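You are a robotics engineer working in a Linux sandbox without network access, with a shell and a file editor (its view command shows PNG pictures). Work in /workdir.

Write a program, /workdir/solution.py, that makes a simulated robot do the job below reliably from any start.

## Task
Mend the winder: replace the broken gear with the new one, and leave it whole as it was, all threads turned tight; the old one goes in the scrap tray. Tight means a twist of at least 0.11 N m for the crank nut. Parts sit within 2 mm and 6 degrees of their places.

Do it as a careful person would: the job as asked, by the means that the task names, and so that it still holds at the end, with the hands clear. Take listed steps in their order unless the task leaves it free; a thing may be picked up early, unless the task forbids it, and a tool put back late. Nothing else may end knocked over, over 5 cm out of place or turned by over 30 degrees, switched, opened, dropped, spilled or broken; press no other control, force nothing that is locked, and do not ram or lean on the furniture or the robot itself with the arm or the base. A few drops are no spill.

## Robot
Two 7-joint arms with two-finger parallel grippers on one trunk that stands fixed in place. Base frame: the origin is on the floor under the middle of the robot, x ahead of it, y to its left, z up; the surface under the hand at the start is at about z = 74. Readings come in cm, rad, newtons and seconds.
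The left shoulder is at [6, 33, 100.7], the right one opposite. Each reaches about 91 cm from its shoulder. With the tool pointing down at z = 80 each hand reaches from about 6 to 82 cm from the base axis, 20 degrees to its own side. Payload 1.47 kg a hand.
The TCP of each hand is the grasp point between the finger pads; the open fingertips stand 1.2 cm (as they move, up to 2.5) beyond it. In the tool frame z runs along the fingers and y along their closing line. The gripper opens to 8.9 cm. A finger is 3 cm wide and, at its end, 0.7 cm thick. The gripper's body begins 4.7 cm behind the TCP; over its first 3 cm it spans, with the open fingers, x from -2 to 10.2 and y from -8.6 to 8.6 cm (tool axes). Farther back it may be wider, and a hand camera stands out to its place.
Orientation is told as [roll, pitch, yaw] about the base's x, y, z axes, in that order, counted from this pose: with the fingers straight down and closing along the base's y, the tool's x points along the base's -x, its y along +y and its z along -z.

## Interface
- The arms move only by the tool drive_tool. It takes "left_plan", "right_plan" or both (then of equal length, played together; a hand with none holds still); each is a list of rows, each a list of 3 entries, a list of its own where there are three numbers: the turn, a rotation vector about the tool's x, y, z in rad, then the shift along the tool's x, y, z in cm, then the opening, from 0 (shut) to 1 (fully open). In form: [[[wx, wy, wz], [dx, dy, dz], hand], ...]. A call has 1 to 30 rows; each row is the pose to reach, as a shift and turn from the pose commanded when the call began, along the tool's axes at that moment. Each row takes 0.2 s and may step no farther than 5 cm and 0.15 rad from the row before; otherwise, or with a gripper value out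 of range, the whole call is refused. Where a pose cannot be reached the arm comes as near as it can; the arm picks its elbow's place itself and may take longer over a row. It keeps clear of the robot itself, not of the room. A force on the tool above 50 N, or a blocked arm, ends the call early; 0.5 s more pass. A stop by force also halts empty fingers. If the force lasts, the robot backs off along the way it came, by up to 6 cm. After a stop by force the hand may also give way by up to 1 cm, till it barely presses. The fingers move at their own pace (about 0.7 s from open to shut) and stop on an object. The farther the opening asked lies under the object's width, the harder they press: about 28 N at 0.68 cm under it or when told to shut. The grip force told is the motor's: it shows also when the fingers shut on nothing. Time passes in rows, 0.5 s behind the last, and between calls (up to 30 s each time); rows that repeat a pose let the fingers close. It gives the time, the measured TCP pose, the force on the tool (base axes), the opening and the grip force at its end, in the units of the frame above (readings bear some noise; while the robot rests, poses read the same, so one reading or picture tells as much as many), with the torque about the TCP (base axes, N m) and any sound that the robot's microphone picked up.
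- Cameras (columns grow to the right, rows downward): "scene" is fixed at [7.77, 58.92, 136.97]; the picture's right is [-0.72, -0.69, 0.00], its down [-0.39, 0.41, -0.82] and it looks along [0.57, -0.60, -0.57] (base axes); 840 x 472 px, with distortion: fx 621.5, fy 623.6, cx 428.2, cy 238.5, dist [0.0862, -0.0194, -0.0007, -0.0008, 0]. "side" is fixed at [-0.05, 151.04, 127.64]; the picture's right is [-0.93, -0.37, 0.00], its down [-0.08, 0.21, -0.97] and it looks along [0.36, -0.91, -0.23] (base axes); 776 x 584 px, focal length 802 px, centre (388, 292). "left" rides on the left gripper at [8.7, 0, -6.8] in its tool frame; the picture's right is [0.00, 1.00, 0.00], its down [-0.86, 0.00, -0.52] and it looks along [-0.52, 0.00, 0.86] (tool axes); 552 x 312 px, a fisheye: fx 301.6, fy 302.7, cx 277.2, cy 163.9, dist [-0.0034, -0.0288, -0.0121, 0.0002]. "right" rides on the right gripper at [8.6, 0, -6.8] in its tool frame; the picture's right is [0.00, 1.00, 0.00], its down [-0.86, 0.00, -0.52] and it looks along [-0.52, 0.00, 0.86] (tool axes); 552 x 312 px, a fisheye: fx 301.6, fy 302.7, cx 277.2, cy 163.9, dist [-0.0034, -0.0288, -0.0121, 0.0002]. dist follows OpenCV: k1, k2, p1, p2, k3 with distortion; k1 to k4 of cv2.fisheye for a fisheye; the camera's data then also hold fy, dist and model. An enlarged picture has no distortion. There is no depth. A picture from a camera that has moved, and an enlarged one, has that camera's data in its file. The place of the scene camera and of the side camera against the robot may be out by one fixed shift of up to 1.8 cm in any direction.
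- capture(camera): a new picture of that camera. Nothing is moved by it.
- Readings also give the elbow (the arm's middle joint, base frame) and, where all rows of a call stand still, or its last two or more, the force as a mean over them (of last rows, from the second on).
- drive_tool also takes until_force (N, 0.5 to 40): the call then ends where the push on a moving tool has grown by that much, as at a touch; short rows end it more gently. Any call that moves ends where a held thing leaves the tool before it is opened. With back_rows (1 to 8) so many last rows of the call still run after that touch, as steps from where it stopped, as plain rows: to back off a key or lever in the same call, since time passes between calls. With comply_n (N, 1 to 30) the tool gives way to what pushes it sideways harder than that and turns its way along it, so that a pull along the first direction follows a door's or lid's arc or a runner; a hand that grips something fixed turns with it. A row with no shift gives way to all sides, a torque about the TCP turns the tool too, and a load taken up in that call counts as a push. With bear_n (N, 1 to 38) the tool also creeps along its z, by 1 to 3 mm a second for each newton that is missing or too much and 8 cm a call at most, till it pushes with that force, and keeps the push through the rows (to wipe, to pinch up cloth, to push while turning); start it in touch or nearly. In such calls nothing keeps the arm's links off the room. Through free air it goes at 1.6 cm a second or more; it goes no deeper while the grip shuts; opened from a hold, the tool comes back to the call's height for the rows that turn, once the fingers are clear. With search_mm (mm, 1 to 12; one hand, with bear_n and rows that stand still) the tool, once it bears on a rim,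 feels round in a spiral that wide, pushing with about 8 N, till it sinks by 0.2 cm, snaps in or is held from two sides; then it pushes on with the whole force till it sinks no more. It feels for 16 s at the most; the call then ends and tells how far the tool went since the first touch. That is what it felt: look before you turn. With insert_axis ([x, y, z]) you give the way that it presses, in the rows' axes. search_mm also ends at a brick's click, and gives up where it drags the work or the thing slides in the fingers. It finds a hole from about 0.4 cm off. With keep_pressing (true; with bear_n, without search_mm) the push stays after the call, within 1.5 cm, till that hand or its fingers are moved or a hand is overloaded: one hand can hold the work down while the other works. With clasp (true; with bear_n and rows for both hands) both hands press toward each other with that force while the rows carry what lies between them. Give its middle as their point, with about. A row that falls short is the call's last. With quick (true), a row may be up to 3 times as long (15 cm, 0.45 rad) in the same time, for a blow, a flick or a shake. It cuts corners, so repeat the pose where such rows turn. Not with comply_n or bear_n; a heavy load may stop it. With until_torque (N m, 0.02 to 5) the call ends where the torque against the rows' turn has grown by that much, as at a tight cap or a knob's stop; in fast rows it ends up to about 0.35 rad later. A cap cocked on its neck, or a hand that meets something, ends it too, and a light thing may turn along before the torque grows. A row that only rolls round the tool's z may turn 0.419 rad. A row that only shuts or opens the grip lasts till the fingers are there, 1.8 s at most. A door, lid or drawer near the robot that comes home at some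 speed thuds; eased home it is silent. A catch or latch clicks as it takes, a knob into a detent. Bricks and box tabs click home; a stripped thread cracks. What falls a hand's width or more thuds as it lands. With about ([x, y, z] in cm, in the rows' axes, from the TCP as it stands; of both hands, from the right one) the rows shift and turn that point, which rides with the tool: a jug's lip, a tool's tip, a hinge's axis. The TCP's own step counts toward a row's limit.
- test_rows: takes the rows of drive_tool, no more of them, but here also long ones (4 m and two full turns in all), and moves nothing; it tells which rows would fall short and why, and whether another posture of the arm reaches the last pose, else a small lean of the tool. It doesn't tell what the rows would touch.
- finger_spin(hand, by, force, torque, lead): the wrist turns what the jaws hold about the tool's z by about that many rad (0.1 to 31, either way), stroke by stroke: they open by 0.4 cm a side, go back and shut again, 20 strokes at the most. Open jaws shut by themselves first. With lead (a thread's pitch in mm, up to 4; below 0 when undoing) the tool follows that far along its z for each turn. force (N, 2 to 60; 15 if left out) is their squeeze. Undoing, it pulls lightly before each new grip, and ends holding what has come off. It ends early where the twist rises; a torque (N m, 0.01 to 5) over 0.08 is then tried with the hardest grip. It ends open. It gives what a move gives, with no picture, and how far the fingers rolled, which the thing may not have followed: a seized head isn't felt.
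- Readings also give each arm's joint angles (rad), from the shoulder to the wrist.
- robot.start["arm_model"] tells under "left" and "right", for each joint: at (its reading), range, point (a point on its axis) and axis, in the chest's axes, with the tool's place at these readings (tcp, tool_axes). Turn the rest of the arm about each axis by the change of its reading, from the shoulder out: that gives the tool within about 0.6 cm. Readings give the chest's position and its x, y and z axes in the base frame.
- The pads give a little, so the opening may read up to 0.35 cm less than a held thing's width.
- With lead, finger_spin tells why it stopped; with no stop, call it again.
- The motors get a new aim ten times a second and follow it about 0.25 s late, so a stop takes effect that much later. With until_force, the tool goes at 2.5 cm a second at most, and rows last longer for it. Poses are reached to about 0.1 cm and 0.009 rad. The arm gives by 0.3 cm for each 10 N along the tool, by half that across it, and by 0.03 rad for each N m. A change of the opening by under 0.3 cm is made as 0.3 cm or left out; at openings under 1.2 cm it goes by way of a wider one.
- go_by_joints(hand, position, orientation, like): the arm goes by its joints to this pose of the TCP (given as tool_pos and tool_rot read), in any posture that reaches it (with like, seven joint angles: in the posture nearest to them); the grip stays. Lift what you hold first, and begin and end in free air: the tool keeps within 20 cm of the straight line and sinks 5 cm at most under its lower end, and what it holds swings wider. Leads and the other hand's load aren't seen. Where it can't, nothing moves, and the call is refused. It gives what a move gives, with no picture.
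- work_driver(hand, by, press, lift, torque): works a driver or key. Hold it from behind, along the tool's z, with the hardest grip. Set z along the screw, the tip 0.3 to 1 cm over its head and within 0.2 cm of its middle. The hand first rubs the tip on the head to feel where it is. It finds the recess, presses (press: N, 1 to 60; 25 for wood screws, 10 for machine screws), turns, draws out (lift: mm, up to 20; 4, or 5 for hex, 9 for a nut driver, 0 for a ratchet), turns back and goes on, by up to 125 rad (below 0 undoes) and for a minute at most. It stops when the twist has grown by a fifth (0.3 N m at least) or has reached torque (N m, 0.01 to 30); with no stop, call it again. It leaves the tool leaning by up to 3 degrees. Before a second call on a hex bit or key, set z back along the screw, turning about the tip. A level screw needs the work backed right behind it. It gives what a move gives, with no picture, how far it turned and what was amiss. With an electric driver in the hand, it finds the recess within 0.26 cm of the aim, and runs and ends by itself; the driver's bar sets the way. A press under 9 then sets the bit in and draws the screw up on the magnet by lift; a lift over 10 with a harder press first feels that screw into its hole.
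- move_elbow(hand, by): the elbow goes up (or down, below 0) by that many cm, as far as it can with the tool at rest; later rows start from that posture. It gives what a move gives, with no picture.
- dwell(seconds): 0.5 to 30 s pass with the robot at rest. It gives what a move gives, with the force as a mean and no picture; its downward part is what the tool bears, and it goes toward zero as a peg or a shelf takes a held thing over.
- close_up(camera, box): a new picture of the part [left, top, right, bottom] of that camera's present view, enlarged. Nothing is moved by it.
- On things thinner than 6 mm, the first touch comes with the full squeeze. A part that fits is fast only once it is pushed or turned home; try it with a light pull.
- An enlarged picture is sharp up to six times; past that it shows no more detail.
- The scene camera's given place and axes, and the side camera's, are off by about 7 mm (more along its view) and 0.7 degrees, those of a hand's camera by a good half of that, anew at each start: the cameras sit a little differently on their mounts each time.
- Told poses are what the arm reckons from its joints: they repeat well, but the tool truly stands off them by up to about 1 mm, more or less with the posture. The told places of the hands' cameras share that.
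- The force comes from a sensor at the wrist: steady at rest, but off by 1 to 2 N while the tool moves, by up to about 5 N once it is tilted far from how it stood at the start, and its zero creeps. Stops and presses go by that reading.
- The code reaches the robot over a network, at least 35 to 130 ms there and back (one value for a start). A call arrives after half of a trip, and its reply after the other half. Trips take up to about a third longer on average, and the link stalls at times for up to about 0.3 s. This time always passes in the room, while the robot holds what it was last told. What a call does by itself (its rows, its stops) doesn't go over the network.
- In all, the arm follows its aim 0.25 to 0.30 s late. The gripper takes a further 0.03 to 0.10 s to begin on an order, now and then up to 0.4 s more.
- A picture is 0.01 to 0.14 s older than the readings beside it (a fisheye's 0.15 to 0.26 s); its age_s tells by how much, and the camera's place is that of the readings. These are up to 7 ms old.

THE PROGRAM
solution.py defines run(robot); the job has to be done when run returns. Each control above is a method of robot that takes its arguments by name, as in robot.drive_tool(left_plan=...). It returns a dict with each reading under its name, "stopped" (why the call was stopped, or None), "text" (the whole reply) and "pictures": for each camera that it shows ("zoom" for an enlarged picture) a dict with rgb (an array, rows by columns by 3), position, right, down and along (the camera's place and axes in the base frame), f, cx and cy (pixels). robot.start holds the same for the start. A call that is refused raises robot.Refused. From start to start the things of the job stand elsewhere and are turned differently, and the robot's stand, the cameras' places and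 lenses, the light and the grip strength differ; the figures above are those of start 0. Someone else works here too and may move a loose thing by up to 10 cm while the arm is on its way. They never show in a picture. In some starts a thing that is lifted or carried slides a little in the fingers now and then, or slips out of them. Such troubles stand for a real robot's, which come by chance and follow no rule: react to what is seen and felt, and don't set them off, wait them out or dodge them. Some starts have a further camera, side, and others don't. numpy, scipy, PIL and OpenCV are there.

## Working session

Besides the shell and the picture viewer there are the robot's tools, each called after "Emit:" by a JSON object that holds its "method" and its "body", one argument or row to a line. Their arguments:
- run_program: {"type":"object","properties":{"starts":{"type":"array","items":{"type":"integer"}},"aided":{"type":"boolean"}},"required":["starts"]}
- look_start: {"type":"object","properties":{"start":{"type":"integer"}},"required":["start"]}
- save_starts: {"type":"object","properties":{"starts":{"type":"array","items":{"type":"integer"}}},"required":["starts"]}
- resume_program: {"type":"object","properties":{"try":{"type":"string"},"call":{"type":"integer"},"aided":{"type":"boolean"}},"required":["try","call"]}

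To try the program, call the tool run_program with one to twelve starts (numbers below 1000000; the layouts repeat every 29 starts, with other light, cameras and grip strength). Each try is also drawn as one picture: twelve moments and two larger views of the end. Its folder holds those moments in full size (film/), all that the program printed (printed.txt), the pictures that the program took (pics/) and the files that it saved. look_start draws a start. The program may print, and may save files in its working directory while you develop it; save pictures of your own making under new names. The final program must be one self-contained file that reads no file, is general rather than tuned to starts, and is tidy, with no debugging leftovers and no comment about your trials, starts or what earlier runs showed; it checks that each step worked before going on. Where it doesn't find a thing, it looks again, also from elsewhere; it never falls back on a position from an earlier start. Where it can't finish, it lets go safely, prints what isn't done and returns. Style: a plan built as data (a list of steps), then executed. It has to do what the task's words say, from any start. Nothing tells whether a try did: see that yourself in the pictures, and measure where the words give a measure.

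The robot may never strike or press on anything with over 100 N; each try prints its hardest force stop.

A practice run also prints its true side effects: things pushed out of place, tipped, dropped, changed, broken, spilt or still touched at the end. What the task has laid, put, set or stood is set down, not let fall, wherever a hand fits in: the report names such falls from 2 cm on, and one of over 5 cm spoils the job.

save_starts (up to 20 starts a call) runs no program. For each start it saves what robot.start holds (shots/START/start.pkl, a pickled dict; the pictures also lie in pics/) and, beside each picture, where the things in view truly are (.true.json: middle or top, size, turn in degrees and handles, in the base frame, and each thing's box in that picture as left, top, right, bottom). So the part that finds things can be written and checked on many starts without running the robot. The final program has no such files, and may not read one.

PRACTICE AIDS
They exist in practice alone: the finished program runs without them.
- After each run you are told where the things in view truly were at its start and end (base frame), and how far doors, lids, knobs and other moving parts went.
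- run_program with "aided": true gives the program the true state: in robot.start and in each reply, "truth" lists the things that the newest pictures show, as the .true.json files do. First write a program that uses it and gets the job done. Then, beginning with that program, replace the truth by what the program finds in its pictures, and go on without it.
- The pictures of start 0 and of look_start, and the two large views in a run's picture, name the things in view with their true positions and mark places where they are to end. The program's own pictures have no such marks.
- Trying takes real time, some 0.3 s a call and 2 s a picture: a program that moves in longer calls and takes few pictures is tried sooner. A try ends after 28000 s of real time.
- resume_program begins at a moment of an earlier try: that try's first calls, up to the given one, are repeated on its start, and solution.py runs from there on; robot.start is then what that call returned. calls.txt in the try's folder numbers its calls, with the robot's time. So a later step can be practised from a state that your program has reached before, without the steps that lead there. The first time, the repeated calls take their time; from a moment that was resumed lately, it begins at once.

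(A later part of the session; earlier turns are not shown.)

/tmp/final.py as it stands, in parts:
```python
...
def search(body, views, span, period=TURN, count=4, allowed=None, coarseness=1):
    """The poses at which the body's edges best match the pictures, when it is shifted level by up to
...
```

View /tmp/a.png

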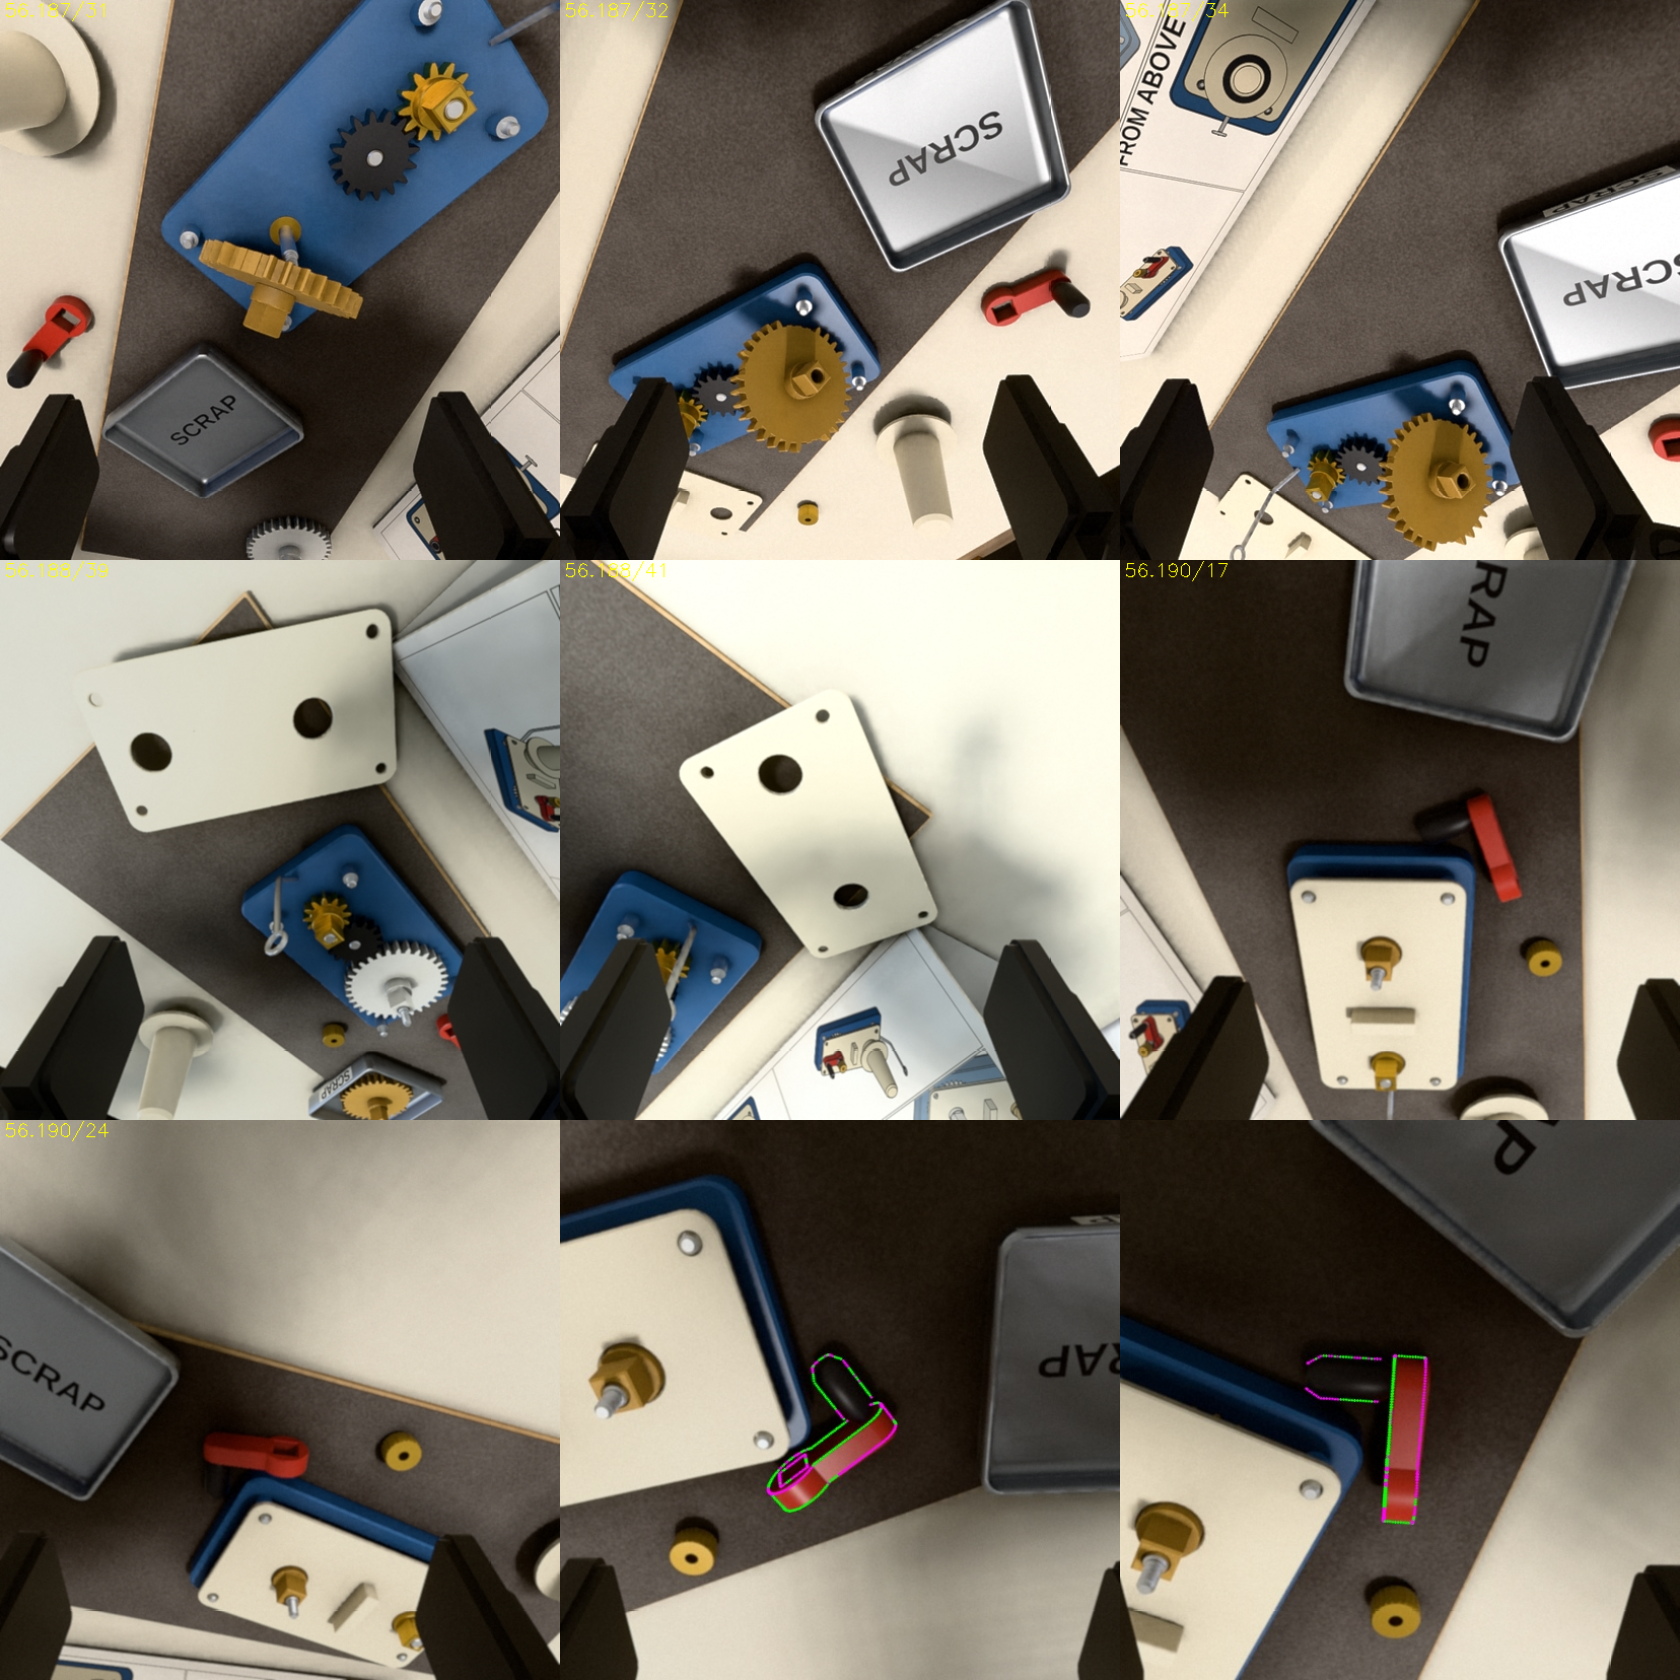

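```bash
cd /workdir; python - <<'E'
import glob,re,collections
real=[];forced=collections.defaultdict(list)
for f in sorted(glob.glob('runs/0[3-5]*_start*/log.txt')):
    run=int(f.split('/')[1][:3])
    if run not in (32,33,39,40,41,43,48,53,56): continue
    L=open(f).read().split('\n')
    for i,l in enumerate(L):
        m=re.search(r'TROUBLE the (.*) slipped',l)
        if m:
            fo=any('FORCED' in x for x in L[i-3:i]); name=m.group(1)
            nxt=next((x for x in L[i:] if re.search(r'\] += '+name,x)),'')
            t=re.search(r'\[([-\d. ]+)\] y\S+ t([\d.]+) seat \[(.*?)\]',nxt[12:]); tt=re.search(r'tilt (\d+)',nxt)
            ctx=[re.sub(r'\[.*?\] +','',x).split()[0] for x in L[max(0,i-8):i] if not re.search(r'\] +(\.|fit|=)',x)]
            if fo: forced[name].append(int(tt.group(1)) if tt else -1)
            else: print(f.split('/')[1],name,ctx[-2:],t and ('tilt',t.group(2),'seat',t.group(3)))
for k,v in forced.items(): print(k,len(v),sorted(v))
E
```

```text
032_start68 guard ['lift'] ('tilt', '0.3', 'seat', '0.05 0.05 0.01')
033_start117 new gear ['insert', 'line_up'] ('tilt', '0.0', 'seat', '27.72 -2.66  0.  ')
033_start121 nut ['park', 'lay'] ('tilt', '0.0', 'seat', '12.27 -5.33  0.  ')
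033_start122 cone ['insert', 'line_up'] ('tilt', '103.2', 'seat', '21.36 -0.6   1.8 ')
039_start126 guard ['insert', 'line_up'] ('tilt', '32.5', 'seat', ' 4.56 -0.33  0.57')
039_start128 guard ['lift'] ('tilt', '0.3', 'seat', '0.01 0.02 0.01')
039_start128 nut ['lift', 'line_up'] ('tilt', '1.3', 'seat', ' 7.85 -5.49  0.02')
040_start136 broken gear ['lift', 'lay'] ('tilt', '0.0', 'seat', '16.14 -1.51  0.  ')
040_start137 crank ['insert', 'line_up'] ('tilt', '92.1', 'seat', '10.18 -2.55  1.61')
040_start146 nut ['lift', 'line_up'] ('tilt', '0.0', 'seat', '12.69 -5.37  0.  ')
040_start146 cone ['park', 'lay'] ('tilt', '106.0', 'seat', '25.19 -0.53  1.85')
040_start147 guard ['insert', 'line_up'] ('tilt', '0.0', 'seat', '25.11 -3.12  0.  ')
041_start135 guard ['line_up', 'carry'] ('tilt', '0.0', 'seat', '26.71 -3.18  0.  ')
041_start136 cone ['line_up', 'carry'] ('tilt', '112.1', 'seat', '12.8   0.22  1.96')
041_start146 new gear ['lay', 'carry'] ('tilt', '0.0', 'seat', '26.7  -1.84  0.  ')
043_start149 cone ['line_up', 'carry'] ('tilt', '112.1', 'seat', '16.14  0.26  1.96')
043_start155 nut ['lay', 'carry'] ('tilt', '179.3', 'seat', '13.58 -4.05  3.13')
043_start155 nut ['line_up', 'carry'] ('tilt', '177.7', 'seat', '11.76 -4.09  3.1 ')
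048_start162 broken gear ['lift'] ('tilt', '0.2', 'seat', ' 0.04 -0.03  0.  ')
048_start164 nut ['line_up', 'carry'] ('tilt', '177.3', 'seat', '11.79 -4.08  3.09')
048_start168 broken gear ['lift'] ('tilt', '0.2', 'seat', ' 0.1  -0.01  0.  ')
048_start169 guard ['lay', 'carry'] ('tilt', '7.3', 'seat', '2.1  3.21 0.13')
048_start169 broken gear ['lift'] ('tilt', '0.1', 'seat', '0.05 0.01 0.  ')
048_start171 cone ['lay', 'carry'] ('tilt', '111.3', 'seat', '10.23  0.21  1.94')
053_start172 crank ['lay', 'carry'] ('tilt', '0.0', 'seat', '16.21 -3.74  0.  ')
053_start176 guard ['lift'] ('tilt', '0.4', 'seat', ' 0.1  -0.03  0.01')
053_start181 guard ['lay', 'carry'] ('tilt', '32.6', 'seat', ' 5.61 -0.4   0.57')
056_start191 guard ['lay', 'carry'] ('tilt', '0.1', 'seat', '22.51 -3.02  0.  ')
056_start193 new gear ['line_up', 'carry'] ('tilt', '0.0', 'seat', '14.81 -1.83  0.  ')
056_start194 guard ['lay', 'carry'] ('tilt', '35.0', 'seat', ' 5.08 -0.16  0.61')
nut 10 [0, 0, 0, 0, 0, 0, 90, 180, 180, 180]
guard 15 [0, 0, 0, 0, 0, 10, 14, 15, 15, 18, 24, 25, 33, 70, 174]
cone 13 [0, 18, 30, 95, 106, 112, 112, 112, 112, 112, 112, 112, 112]
new gear 16 [0, 0, 0, 0, 0, 0, 0, 2, 8, 14, 14, 17, 19, 22, 31, 36]
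crank 21 [0, 0, 0, 0, 0, 0, 0, 0, 0, 6, 19, 25, 32, 91, 92, 92, 92, 92, 92, 92, 93]
broken gear 4 [18, 35, 41, 60]
```

```bash
cd /workdir; ls; ls src dev; wc -l src/*.py; cat dev/build.sh
```

```text
bak
dev
pics
runs
shots
solution.py
src
start0
dev:
b1.py
b2.py
build.sh
c1.py
d1.py
d2.py
debug.py
drop.py
e1.py
e10.py
e11.py
e2.py
e3.py
e4.py
e5.py
e6.py
e7.py
e8.py
e9.py
ed.py
f.sh
f1.py
g1.py
g2.py
h1.py
h2.py
h3.py
h4.py
h5.py
hunt.py
l.sh
lay.py
lib0.py
log.sh
m1.py
m2.py
m3.py
m4.py
m5.py
m6.py
mont.py
mount0.pkl
mv.py
n1.py
p1.py
p2.py
q1.py
q2.py
q3.py
r1.py
resume.py
s.sh
samples.pkl
sheet.py
slides.py
sv0.py
sv1.py
t.sh
vis.py
vv.py
x1.py
x2.py
x3.py

src:
a_geometry.py
b_parts.py
c_vision.py
d_hand.py
e_bench.py
f_job.py
  202 src/a_geometry.py
  177 src/b_parts.py
  254 src/c_vision.py
  279 src/d_hand.py
  191 src/e_bench.py
  757 src/f_job.py
 1860 total
#!/bin/bash
cd /workdir
cat src/[a-z]_*.py > /tmp/final.py
if [ "$1" = final ]; then cp /tmp/final.py solution.py; else cat /tmp/final.py dev/debug.py $1 > solution.py; fi
python -c "import ast;ast.parse(open('solution.py').read())"; wc -l /tmp/final.py
```

```bash
cd /workdir; cat src/f_job.py
```

```text
# ------------------------------------------------------------------ looking

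NEAR, FAR = 17.5, 30.0


class Lookout:
    """Moves the hands about over the bench, and finds things with their cameras."""

    def __init__(self, robot):
        self.hands = [Hand(robot, "left"), Hand(robot, "right")]
        self.bench = Bench()
        self.active = None

    def withdraw(self, hand):
        side = math.copysign(12, hand.shoulder[1])
        poses = [placed(*(hand.shoulder + (38, side, -3)), yaw) @ DOWN for yaw in np.arange(0, TURN, TURN / 12)]
        goal = min(filter(hand.reaches, poses), key=lambda pose: abs(hand.yaw_to(pose)))
        if distance(hand.aim, goal) > 2:
            hand.follow(self.bench.terrain(hand.held).route(hand, goal))

    def travel(self, hand, goal):
        """Takes the hand to goal over everything, once the other hand is out of the way."""
        if self.active is not hand:
            self.withdraw(self.hands[hand is self.hands[0]])
            self.active = hand
        terrain = self.bench.terrain(hand.held)
        if hand.cramped and not hand.held:
            hand.follow(terrain.route(hand, hand.drawn_in(terrain.above(hand.aim, hand.hull(), gap=12))))
            hand.repose()
        hand.follow(terrain.route(hand, goal) + [goal])

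    def viewpoint(self, point, span, earlier=(), hands=None, pitch=0.0):
        """The handiest hand and pose to see a point from that far, and from another side than earlier."""
        terrain, ways, options = self.bench.terrain(), [unit(point - view.eye) for view in earlier], []
        for hand in hands or self.hands:
            outwards = unit(np.cross(point - hand.shoulder, UP))
            for lean in (0, 0.3, 0.55):
                for yaw in yaw_and_lean(hand.aim)[0] + np.arange(0, TURN, TURN / 24):
                    tool = pose_of(rotation(outwards * lean)) @ placed(yaw=yaw) @ leaning(pitch)
                    camera = tool @ hand.camera
                    tool[:3, 3] = point - camera[:3, 2] * span - camera[:3, 3]
                    alike = sum(max(0, 0.6 - np.linalg.norm(way - camera[:3, 2])) for way in ways)
                    options.append((5 * lean + 0.4 * abs(hand.yaw_to(tool)) + 20 * alike
                                    + 2 * (hand is not (self.active or self.hands[0])), hand, tool))
        for _, hand, tool in sorted(options, key=lambda option: option[0]):
            clear = terrain.above(tool, hand.hull(), gap=2.0)
            if distance(clear, tool) < 4 and hand.reaches(clear):
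                return hand, clear
        raise Trouble("no hand can look there")

    def face(self, point, span, earlier=(), hands=None, pitch=0.0):
        """Brings a hand's camera before a point, as nearly as the arm can; gives that hand."""
        hand, tool = self.viewpoint(point, span, earlier, hands, pitch)
        with contextlib.suppress(OutOfReach):
            self.travel(hand, tool)
        return hand

    def look_at(self, body, earlier=(), hands=None, pitch=0.0):
        corners = body.edges(body.middle() + 30 * UP)[0]
        span = NEAR + 0.35 * np.ptp(corners, axis=0).max() + 12 * abs(pitch)
        return self.face(body.middle(), span, earlier, hands, pitch).picture(corners)

    def calibrate(self, hand, part):
        """Finds how the camera sits on the hand: only at its true place do all sides show the part alike."""
        hand.open_to(WIDEST)
        views, copies = [], []
        for pitch in (0, 0, 0, 0.35):
            views.append(self.look_at(part, views, [hand], pitch))
            copies.append(self.best_fit(part, views[-1:], True))
            if copies[-1].score > 0.4:
                part.move_to(copies[-1].pose)
        good = [(view, copy) for view, copy in zip(views, copies) if copy.score > 0.4]
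        if len(good) < 3:
            return False
        rows = np.vstack([np.hstack([np.eye(3), -view.told[:3, :3]]) for view, _ in good] + [0.1 * np.eye(6)[3:]])
        places = np.concatenate([copy.pose[:3, 3] for _, copy in good] + [np.zeros(3)])
        place, shift = np.linalg.lstsq(rows, places, rcond=None)[0].reshape(2, 3)
        hand.mount[:] = placed(*shift)
        start = pose_of(part.pose[:3, :3], place)
        best = part.attempt(start, LOOSE) if part.grip else part.attempt(levelled(start), LEVEL)
        fit(best, views, self.bench.others(part), mount=hand.mount)
        rest = self.bench.resting(part, best.pose)
        if distance(rest, best.pose) < 0.45 and tilt_of(best.pose) < 0.04:
            hand.mount[:3, 3] += twist(rest, best.pose)[:3] @ views[0].told[:3, :3]
            best = fit(part.attempt(rest, RESTING), views, self.bench.others(part), mount=hand.mount)
        hand.calibrated = best.score > 0.45
        if hand.calibrated:
            part.move_to(best.pose)
        else:
            hand.mount[:] = np.eye(4)
        return hand.calibrated

    def best_fit(self, part, views, thorough):
        """A copy of the part that fits the pictures best, at or (if thorough) near its present pose."""
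        others = self.bench.others(part)

        def fitted(poses, sigma, reach=0.35):
            return best_of(fit(part.attempt(pose, sigma), views, others, reach) for pose in poses)

        starts = [part.pose] + [pose for _, pose in (search(part, views, 2.5, part.period, 3) if thorough else [])]
        if part.grip and self.bench.off_seat(part)[0] < 2 and tilt_of(part.pose) < 0.35:
            seat = self.bench.base.pose @ part.seat
            starts.append(seat @ placed(yaw=yaw_of(inverse(seat) @ part.pose)))
        freedom = LOOSE if part.grip or not self.active.calibrated else RESTING
        best = best_of(fitted(starts, freedom, reach) for reach in ([0.35] if part.teeth else [0.25, 0.9]))
        if part.teeth and thorough:
            best = fitted([best.pose @ placed(yaw=k * TURN / part.teeth) for k in range(part.teeth // 4)], LOOSE)
        rest = self.bench.resting(part, best.pose)
        if distance(rest, best.pose) < 1.2 and tilt_of(best.pose) < 0.35:
            flat = fitted([rest], RESTING)
            alike = np.linalg.norm(twist(flat.pose, best.pose) * (1, 1, 1, 7, 7, 7)) < 0.4
            best = flat if flat.score > best.score - (0.15 if alike else 0.05) else best
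        return best

    def inspect(self, part):
        """Looks closely at where the part should be; True if it is there."""
        views = [self.look_at(part)]
        best = self.best_fit(part, views, not self.active.calibrated)
        if not self.active.calibrated:
            if best.score < 0.35:
                return False
            part.move_to(best.pose)
            return self.calibrate(self.active, part)
        if best.score < 0.55 or tilt_of(best.pose) > 0.02:
            views.append(self.look_at(part, views, [self.active]))
            best = self.best_fit(part, views, True)
        if best.score > 0.45:
            part.move_to(best.pose)
        return best.score > 0.45

    def rough_poses(self, part, view, centre, span):
        """Poses in any attitude within span of centre that suit the picture's hues and edges, the best first."""
        bench, found = self.bench, []
        terrain, table, ticks = bench.terrain(part), bench.board.pose[2, 3], np.arange(-span, span + 0.1, 0.5)
        for lift, attitude in itertools.product((0, 2, 4) if part.grip else (0,), part.attitudes):
            guess = Body(BLURRED_GEAR, attitude) if part.teeth else part.trial(attitude)
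            height = table + 0.8 + lift - guess.corners()[:, 2].min()
            guess.move_to(placed(*(centre - guess.middle())[:2], height) @ attitude)
            middle, size = guess.middle(), np.ptp(guess.corners(), axis=0).max()
            grid = middle + np.dstack([*np.meshgrid(ticks, ticks), np.zeros((len(ticks),) * 2)])
            likely = ((view.share(part.hue, grid[:, :, None] + at_height(circle(0.2 * size, corners=12), 0)) > 0.3)
                      & (terrain.height(grid, size / 2) > table + lift - 0.5) & bench.on_table(grid))
            if likely.any():
                low, high = grid[likely].min(axis=0), grid[likely].max(axis=0)
                guess.move_to(placed(*((low + high) / 2 - middle)) @ guess.pose)
                period = TURN if tilt_of(attitude) % math.pi else 0 if part.teeth else part.period
                found += search(guess, [view], (high - low).max() / 2 + 0.5, period, 2, lambda cells: (
                    view.sample(likely.astype(np.float32), (cells - grid[0, 0, :2]) / 0.5) > 0), 1.8)
        seat = raised(bench.base.pose @ part.seat, 0.3)
        if part.grip and np.abs(seat[:2, 3] - centre[:2]).max() < span + 4:
            found.append((1, placed(*seat[:3, 3], yaw_of(part.pose))))
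        return [pose for merit, pose in sorted(found, key=lambda entry: -entry[0])[:60] if merit > 0.2]

    def sightings(self, part, views, centre, span):
        """Copies of the part that fit the pictures in any attitude within span of centre, the best first."""
        bench, others = self.bench, self.bench.others(part)

        def plausible(pose):
            cores = apply(pose, part.shape.cores)
            shown = [(view, cores[view.shows(cores, others)]) for view in views]
            edge_on = all(abs(unit(view.eye - cores.mean(axis=0)) @ pose[:3, 2]) < part.glance for view in views)
            return (not edge_on and bench.has_room(part, pose)
                    and min([view.share(part.hue, points) for view, points in shown if len(points) > 5] or [0]) > 0.3)

        def fitted(pose, views):
            if not part.teeth:
                return fit(part.attempt(pose, TUMBLED), views, others, 0.6)
            pose = fit(Body(BLURRED_GEAR, pose, (*TUMBLED[:5], 1e-4), pose[:3, :3]), views, others, 0.6).pose
            phases = [pose @ placed(yaw=k * TURN / part.teeth / 3) for k in range(3)]
            return best_of(fit(part.attempt(phase, TUMBLED), views, others) for phase in phases)

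        copies = [fitted(pose, [view]) for view in views
                  for pose in itertools.islice(filter(plausible, self.rough_poses(part, view, centre, span)), 14)]
        if len(views) > 1:
            copies = [fit(part.attempt(copy.pose, TUMBLED), views, others, 0.9) for copy in copies if copy.score > 0.35]
        return sorted((copy for copy in copies if plausible(copy.pose)), key=lambda copy: -copy.evidence)

    def look_over(self, point, span, width, earlier=(), hands=None):
        """A picture of a square of that width about a point."""
        hand = self.face(point, span, earlier, hands)
        hand.open_to(WIDEST)
        return hand.picture(point + at_height(square(width), 0))

    def examine(self, part):
        """Looks at the part from two sides to see how it lies; True if it is there."""
        if not part.grip:
            part.move_to(self.bench.resting(part, part.pose))
            return self.inspect(part)
        if not (self.active.calibrated or self.calibrate(self.active, part)):
            return False
        views, middle, size = [], part.middle(), min(np.ptp(part.corners(), axis=0).max(), 10)
        for _ in range(2):
            views.append(self.look_over(middle, NEAR + 1 + 0.6 * size, 4 + 1.5 * size, views, [self.active]))
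        copies = self.sightings(part, views, middle, 2 + 0.4 * size)
        if not copies or copies[0].score < 0.42:
            return False
        part.move_to(copies[0].pose)
        part.move_to(self.best_fit(part, views, bool(part.teeth)).pose)
        return True

    def hunt(self, part, hints=()):
        """Looks for the part where it was last, at the hints, then tile by tile over the table, and all that twice."""
        last, board = part.pose.copy(), self.bench.board.pose
        here = np.append(part.middle()[:2], board[2, 3] + 2)
        tiles = apply(board, [(x, y, 2) for x in range(-36, 37, 18) for y in (8, -10, -28)])
        seen = collections.defaultdict(list)
        for tile in 2 * [here, here, *hints, *sorted(tiles, key=lambda tile: np.linalg.norm(tile - here))]:
            part.found, views, tried = False, seen[tuple(tile)], []
            with contextlib.suppress(Trouble):
                views.append(self.look_over(tile, FAR - 2, 22, views[-2:]))
                for copy in self.sightings(part, views[-1:], tile, 10):
                    new = len(tried) < 2 and all(np.linalg.norm(copy.middle() - place) > 4 for place in tried)
                    if new and copy.score > 0.38 and copy.evidence > 25:
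                        tried.append(copy.middle())
                        part.move_to(copy.pose)
                        part.found = True
                        if self.examine(part):
                            return
        part.move_to(last)
        raise Failure(f"the {part.name} is nowhere to be seen")

    def locate(self, part):
        """Finds the part: where it was, or else anywhere on the table."""
        if not (part.found and self.inspect(part)):
            self.hunt(part)
        part.sure = True

    def survey(self):
        """Finds the board, the winder, the tray and the new gear."""
        bench, board = self.bench, self.bench.board
        views = [hand.first_view for hand in self.hands]
        for centre in [(58, 15, TABLE), (58, -15, TABLE), None]:
            pose = search(board, views, 28, TURN / 2, 1, lambda grid: np.max(
                [view.darkness(grid, TABLE, 20) for view in views], axis=0) > 0.2)[0][1]
            found = board.trial(pose @ placed(yaw=TURN / 2 * (pose[0, 1] < 0)), board.sigma)
            fit(found, views, reach=1.5)
            if found.score > 0.15:
                break
            if centre is None:
                raise Failure("the board is nowhere to be seen")
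            views.append(self.face(np.array(centre), FAR + 8).picture())
        board.move_to(found.pose)
        for part in (bench.base, bench.tray):
            part.move_to(raised(board.pose, 0.8))
            part.move_to(bench.resting(part, search(part, views, 35, part.period, 1, bench.on_table)[0][1]))
            part.found = True
        self.locate(bench.base)
        board.move_to(placed(*board.pose[:2, 3], bench.base.pose[2, 3] - 0.8, yaw_of(board.pose)))
        self.locate(bench.tray)
        gear, taken = bench.parts["new gear"], bench.terrain()
        guesses = search(Body(BLURRED_GEAR, raised(board.pose, 0.8)), views, 40, 0, 4, lambda grid: (
            bench.on_board(grid, -5) & (taken.height(grid, 2.0) < board.pose[2, 3] + 1)))
        gear.move_to(guesses[0][1])
        self.hunt(gear, [pose[:3, 3] + UP for _, pose in guesses[1:]])
        gear.sure = True


# ------------------------------------------------------------------ mending

ATTEMPTS = 12
ROOMS = (0, -0.4)  # cm between the fingers and the coarse terrain: as a rule, and at a pinch
SKEWS = (0, 0.3, -0.3, 0.6, -0.6)  # rad that closing fingers may have to swing a toppled part round
SQUEEZE = 0.75  # cm that the opening is asked under a part's width
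TIGHT = 0.2  # N m
PLAY = 0.23  # rad that the cone turns either way from the middle of its play before the crank follows
< truncated lines 268-433 >
...its(hand, goal @ inverse(hand.grasp), part, terrain, 0) and any(
                        all(self.admits(other, goal @ placed(yaw=off) @ grasp, part, terrain, 0) for off in (-0.1, 0.1))
                        for other, grasp in fitting or itertools.product([hand], upright)):
                    return self.lay(hand, goal)
        raise Trouble(f"there is no room for the {part.name}")

    def line_up(self, hand):
        """Holds the part just above its guides; gives its seat."""
        part, bench = hand.held, self.bench
        clear = part.entry - part.seat[2, 3] + 0.8
        seats = [seat for seat in bench.seats(part) if hand.reaches(seat @ inverse(hand.grasp))]
        if not seats:
            raise Trouble(f"the {part.name} lies badly in the fingers")
        seat = min(seats, key=lambda seat: abs(hand.yaw_to(seat @ inverse(hand.grasp))))
        self.carry(hand, raised(seat, clear))
        for _ in range(3):
            self.see_held(hand, bench.base)
            if tilt_of(part.pose) > 0.3:
                raise Trouble(f"the {part.name} has swung in the fingers")
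            seat = min(bench.seats(part), key=lambda other: abs(yaw_of(inverse(seat) @ other)))
            error = inverse(raised(seat, clear)) @ part.pose
            if np.linalg.norm(error[:3, 3]) < 0.25 and np.linalg.norm(rotation_vector(error[:3, :3])) < 0.03:
                break
            hand.bring(raised(seat, clear), 0.5)
            hand.drive([hand.aim])
        hand.bring(raised(seat, clear - 0.5), 0.2, until_force=3)
        return seat

    def insert(self, hand):
        """Slides the held part down its guides onto its seat. The turn of a round part's socket is found by trying."""
        part = hand.held
        for next_turn in (1, -2, 1):
            self.line_up(hand)
            for by_feel in (False, True, True):
                if by_feel:
                    hand.feel_in()
                hand.glide(raised(hand.aim, -0.5 - self.bench.off_seat(part)[1]), 0.15, until_force=3)
                if self.bench.off_seat(part)[1] < 0.45:
                    break
            else:
                self.see_held(hand)
            if self.bench.off_seat(part)[1] < 0.45:
                return self.release(hand, part)
            self.lift(hand, part)
            if not part.period:
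                hand.grasp = hand.grasp @ placed(yaw=next_turn * TURN / 12)
        raise Trouble(f"the {part.name} does not go home")

    def review(self, part):
        """Makes sure of where the part is, and of whether it sits on the winder."""
        bench = self.bench
        if not bench.base.sure:
            self.locate(bench.base)
        if part.sure:
            return
        bench.unmount(part)
        if part.found and part.grip and bench.off_seat(part)[0] < 2:
            views = [self.look_at(bench.base)]
            views.append(self.look_at(bench.base, views, [self.active]))
            base, best = self.best_fit(bench.base, views, False), self.best_fit(part, views, False)
            if min(base.score, best.score) > 0.45:
                bench.base.move_to(base.pose)
                part.move_to(best.pose)
                part.sure = True
        if not part.sure:
            self.locate(part)
        if bench.is_seated(part):
            bench.mount(part)

    def tipping(self, hand, grasp, part):
        """The ways to hold a toppled part over the ground at z = 0 so that it comes to rest, at best upright."""
        hull, now = hand.hull(part.spread), tilt_of(part.pose)
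        side = np.clip(now, TURN / 4, 1.85) if now < 2.2 else TURN / 4
        for lean in np.arange(-0.5, 1.25, 0.1):
            pose = leaning(lean) @ inverse(grasp.pose)
            tilt, foot = tilt_of(pose), apply(pose, part.shape.cloud)[:, 2].min()
            drop = max(0, foot + 0.1 - apply(leaning(lean), hull)[:, 2].min())
            rocking = min(tilt, abs(tilt - side), math.pi - tilt)
            if rocking < 0.3 and drop < 0.9:
                yield (20 * round(tilt / side) + 6 * rocking + 2 * drop + 0.5 * lean ** 2,
                       placed(*-part.trial(pose).middle()[:2], drop - foot) @ pose)

    def landing(self, hand, grasp, part, pose, spots, terrain):
        """Where to lay the part in that attitude: leaning outwards, and so that it can be tipped on from there."""
        for spot, turn in itertools.product(spots, (0, 0.4, -0.4, 2.4, -2.4)):
            middle = part.trial(spot).middle()
            x, y, _ = hand.shoulder - middle
            goal = placed(*middle[:2], spot[2, 3], math.atan2(y, x) + turn) @ pose
            tool, (x, y, z) = goal @ grasp.pose, goal[:3, 2]
            onward = backed(placed(*middle[:2], spot[2, 3] + 0.8, math.atan2(-y, -x)) @ leaning(-0.4), 2.5)
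            if ((abs(turn) < 1 or tool[2, 2] < -0.8) and terrain.clearance(apply(goal, part.shape.cloud), 2.0) > -0.05
                    and self.admits(hand, tool, part, terrain, 0)
                    and (z > 0.9 or (distance(goal, part.pose) > 6 and self.admits(hand, onward, part, terrain, 0)))):
                return goal

    def stand_up(self, part):
        """Tips a toppled part upright on a free spot, or at least onto its side, from where it then can be."""
        terrain, spots = self.bench.terrain(part), list(itertools.islice(self.bench.spots(part), 0, 300, 3))
        for room, skew in [(0.8, 0), *itertools.product(ROOMS, SKEWS)]:
            options = [(grasp.drawback + cost + (hand is not self.active), hand, grasp, pose)
                       for grasp, hand in itertools.product(part.pinch_grasps(skew), self.hands)
                       if self.admits(hand, part.pose @ grasp.arrival, part, terrain, room)
                       for cost, pose in self.tipping(hand, grasp, part)]
            for _, hand, grasp, pose in sorted(options, key=lambda option: option[0]):
                goal = self.landing(hand, grasp, part, pose, spots, terrain)
                if goal is not None:
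                    self.take(hand, part, grasp)
                    self.lay(hand, goal)
                    part.found = False
                    return
        raise Trouble(f"no hand can stand the {part.name} up")

    def is_aside(self, part):
        terrain = self.bench.terrain(part)
        return terrain.height(apply(part.pose, part.shape.cloud), 0.4).max() < self.bench.board.pose[2, 3] + 0.9

    def pick(self, part, goals):
        hand, grasp, goal = self.choose_grasp(part, goals)
        self.take(hand, part, grasp)
        return hand, goal

    def take_off(self, part):
        if self.is_aside(part):
            return True
        self.park(self.pick(part, [])[0])

    def scrap(self, part):
        bench = self.bench
        if not bench.tray.sure:
            self.locate(bench.tray)
        lies_flat = tilt_of(part.pose) < 0.06 and distance(part.pose, bench.resting(part, part.pose)) < 0.5
        if bench.in_tray(part) and lies_flat:
            return True
        middle = bench.tray.pose[:3, 3] + 0.4 * UP
        hand, goal = self.pick(part, [placed(*middle, yaw_of(part.pose) + k * TURN / 8) for k in range(8)])
        self.park(hand) if goal is None else self.lay(hand, goal, bench.tray)

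    def put_on(self, part):
        if part in self.bench.base.riders:
            return True
        hand, goal = self.pick(part, self.bench.seats(part))
        self.park(hand) if goal is None else self.insert(hand)

    def recentre(self, hand, nut):
        """Sets the open fingers level about the nut's axis, at their present height."""
        axis = self.bench.base.pose @ nut.seat
        hand.glide(placed(*axis[:2, 3], hand.pose[2, 3], yaw_and_lean(hand.aim)[0]) @ DOWN)

    def on_stud(self, nut):
        sideways, upwards, tilt = self.bench.off_seat(nut)
        return sideways < 0.3 and upwards < 0.85 and tilt < 0.2

    def straddle(self, nut):
        """Brings a hand's spread fingers about the nut on its stud; gives that hand."""
        hand, grasp, _ = self.choose_grasp(nut, [])
        self.approach(hand, nut, grasp)
        self.recentre(hand, nut)
        return hand

    def unscrew(self, nut):
        if not self.on_stud(nut):
            return self.take_off(nut)
        hand = self.straddle(nut)
        grasp = inverse(hand.pose) @ nut.pose
        for _ in range(8):
            if "come off" in hand.spin(by=-2 * TURN, force=25, lead=-1.0)[0]:
                break
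            self.recentre(hand, nut)
        else:
            raise Trouble("the nut does not come off")
        hand.width = nut.grip.width - SQUEEZE
        hand.hold(nut, grasp)
        self.lift(hand, nut)
        self.park(hand)

    def start_thread(self, hand, nut):
        """Sets the held nut on the stud's tip, with the tool's axis along the stud."""
        for _ in range(4):
            hand.bring(self.line_up(hand), 0.12, until_force=2.5)
            if not self.on_stud(nut):
                hand.feel_in()
            self.see_held(hand)
            if self.on_stud(nut):
                break
            self.lift(hand, nut)
        else:
            raise Trouble("the nut does not go onto the stud")
        hand.held = None
        if math.hypot(*hand.grasp[:2, 3]) > 0.2 or hand.grasp[2, 2] > -0.997:
            hand.open_to(nut.spread)
            self.recentre(hand, nut)

    def screw(self, nut):
        if nut in self.bench.base.riders and self.tight:
            return True
        if self.on_stud(nut):
            hand = self.straddle(nut)
        else:
            hand, goal = self.pick(nut, self.bench.seats(nut))
            if goal is None:
                return self.park(hand)
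            self.start_thread(hand, nut)
        nut.sure = False
        for _ in range(7):
            stop, rolled = hand.spin(by=2 * TURN, force=25, lead=1.0, torque=TIGHT)
            if hand.opening < nut.grip.width - 0.5:
                nut.found = False
                raise Trouble("the nut is gone from between the fingers")
            self.tight = "torque asked for" in stop and abs(rolled) < 0.6
            if self.tight:
                break
            self.recentre(hand, nut)
        nut.move_to(self.bench.seats(nut)[0])
        self.release(hand, nut)

    def study_wheels(self, _):
        """Finds how the two small wheels stand, which the new gear and the cone have to meet."""
        bench = self.bench
        views = [self.look_at(bench.base)]
        bench.base.move_to(self.best_fit(bench.base, views, False).pose)
        for wheel in (bench.parts["idler"], bench.parts["pinion"]):
            copies = [wheel.attempt(wheel.pose @ placed(yaw=turn), (0.03, 0.03, 0.01, 0.001, 0.001, 0.2))
                      for turn in np.arange(0, wheel.period, 0.13)]
            for copy in copies:
                fit(copy, views, bench.others(wheel), 0.15)
            wheel.move_to(best_of(copies).pose)
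        return True

    def turn_back(self, crank):
        """Turns the wheels by the cone till the crank points the way it did, and eases the cone back in its play."""
        bench, parts = self.bench, self.bench.parts
        cone, crank.sure = parts["cone"], False
        self.carry_out(Mender.put_on, "cone")
        self.review(crank)
        error = yaw_of(inverse(bench.base.pose) @ crank.pose)
        if abs(error) < 0.06:
            return True
        ratio = parts["new gear"].teeth / parts["pinion"].teeth
        turn, play = np.clip(-error * ratio, -0.8, 0.8), math.copysign(PLAY, -error)
        farthest = turn + (play if self.centred else play / 3)
        hand, grasp, _ = self.choose_grasp(cone, [cone.pose @ placed(yaw=farthest)])
        self.approach(hand, cone, grasp)
        hand.open_to(grasp.width - SQUEEZE)
        for step in (farthest, -play):
            hand.glide(cone.pose @ placed(yaw=step) @ inverse(cone.pose) @ hand.aim)
        self.centred = True
        crank.move_to(crank.pose @ placed(yaw=turn / ratio))
        self.release(hand, cone)

    def set_down(self, hand):
        """Lowers the held part onto whatever is under it, and lets it go."""
        part = hand.held
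        hand.glide(raised(hand.aim, self.bench.board.pose[2, 3] - 0.5 - part.corners()[:, 2].min()), 0.2, until_force=3)
        self.release(hand, part)
        part.found = False

    def recover(self, part):
        """Brings the working hand back to being empty and clear of the part."""
        hand, part.sure = self.active, False
        if part.toppled and not hand.held:
            part.found = False
        with contextlib.suppress(Trouble):
            if hand.held:
                self.see_held(hand)
                self.lift(hand, hand.held)
                self.park(hand)
        with contextlib.suppress(Trouble):
            if hand.held:
                self.set_down(hand)
        with contextlib.suppress(Trouble):
            hand.let_go(max(hand.width, part.spread))
            clear = self.bench.terrain().above(hand.aim, hand.hull(), least=0 if part.found else 6)
            hand.glide(hand.drawn_in(clear), 1.0)

    def carry_out(self, action, name):
        """Repeats a step's action till a look shows that it is done."""
        part = self.bench.parts[name]
        for _ in range(ATTEMPTS):
            try:
                self.review(part)
                if part.toppled:
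                    self.stand_up(part)
                elif action(self, part):
                    return
            except Trouble as trouble:
                print(f"{trouble}; looking again")
                self.recover(part)
        raise Failure(f"no attempt with the {name} worked")

    def finish(self):
        """Leaves the hands empty and away from the work."""
        for hand in self.hands:
            with contextlib.suppress(Trouble):
                if hand.held:
                    self.set_down(hand)
            with contextlib.suppress(Trouble):
                self.withdraw(hand)


PLAN = [
    ("take the cone off", Mender.take_off, "cone"),
    ("unscrew the crank nut", Mender.unscrew, "nut"),
    ("take the crank off", Mender.take_off, "crank"),
    ("take the guard off", Mender.take_off, "guard"),
    ("lay the broken gear in the scrap tray", Mender.scrap, "broken gear"),
    ("see how the small wheels stand", Mender.study_wheels, "winder"),
    ("put the new gear on", Mender.put_on, "new gear"),
    ("put the guard on", Mender.put_on, "guard"),
    ("put the crank on", Mender.put_on, "crank"),
    ("screw the crank nut tight", Mender.screw, "nut"),
    ("put the cone on", Mender.put_on, "cone"),
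    ("see that the crank points as it did", Mender.turn_back, "crank"),
]


def run(robot):
    mender, done = Mender(robot), 0
    try:
        mender.survey()
        for _, action, name in PLAN:
            mender.carry_out(action, name)
            done += 1
    except Exception as reason:
        print(f"Stopped: {reason}. Not done: {', '.join(text for text, _, _ in PLAN[done:])}.")
    mender.finish()
```

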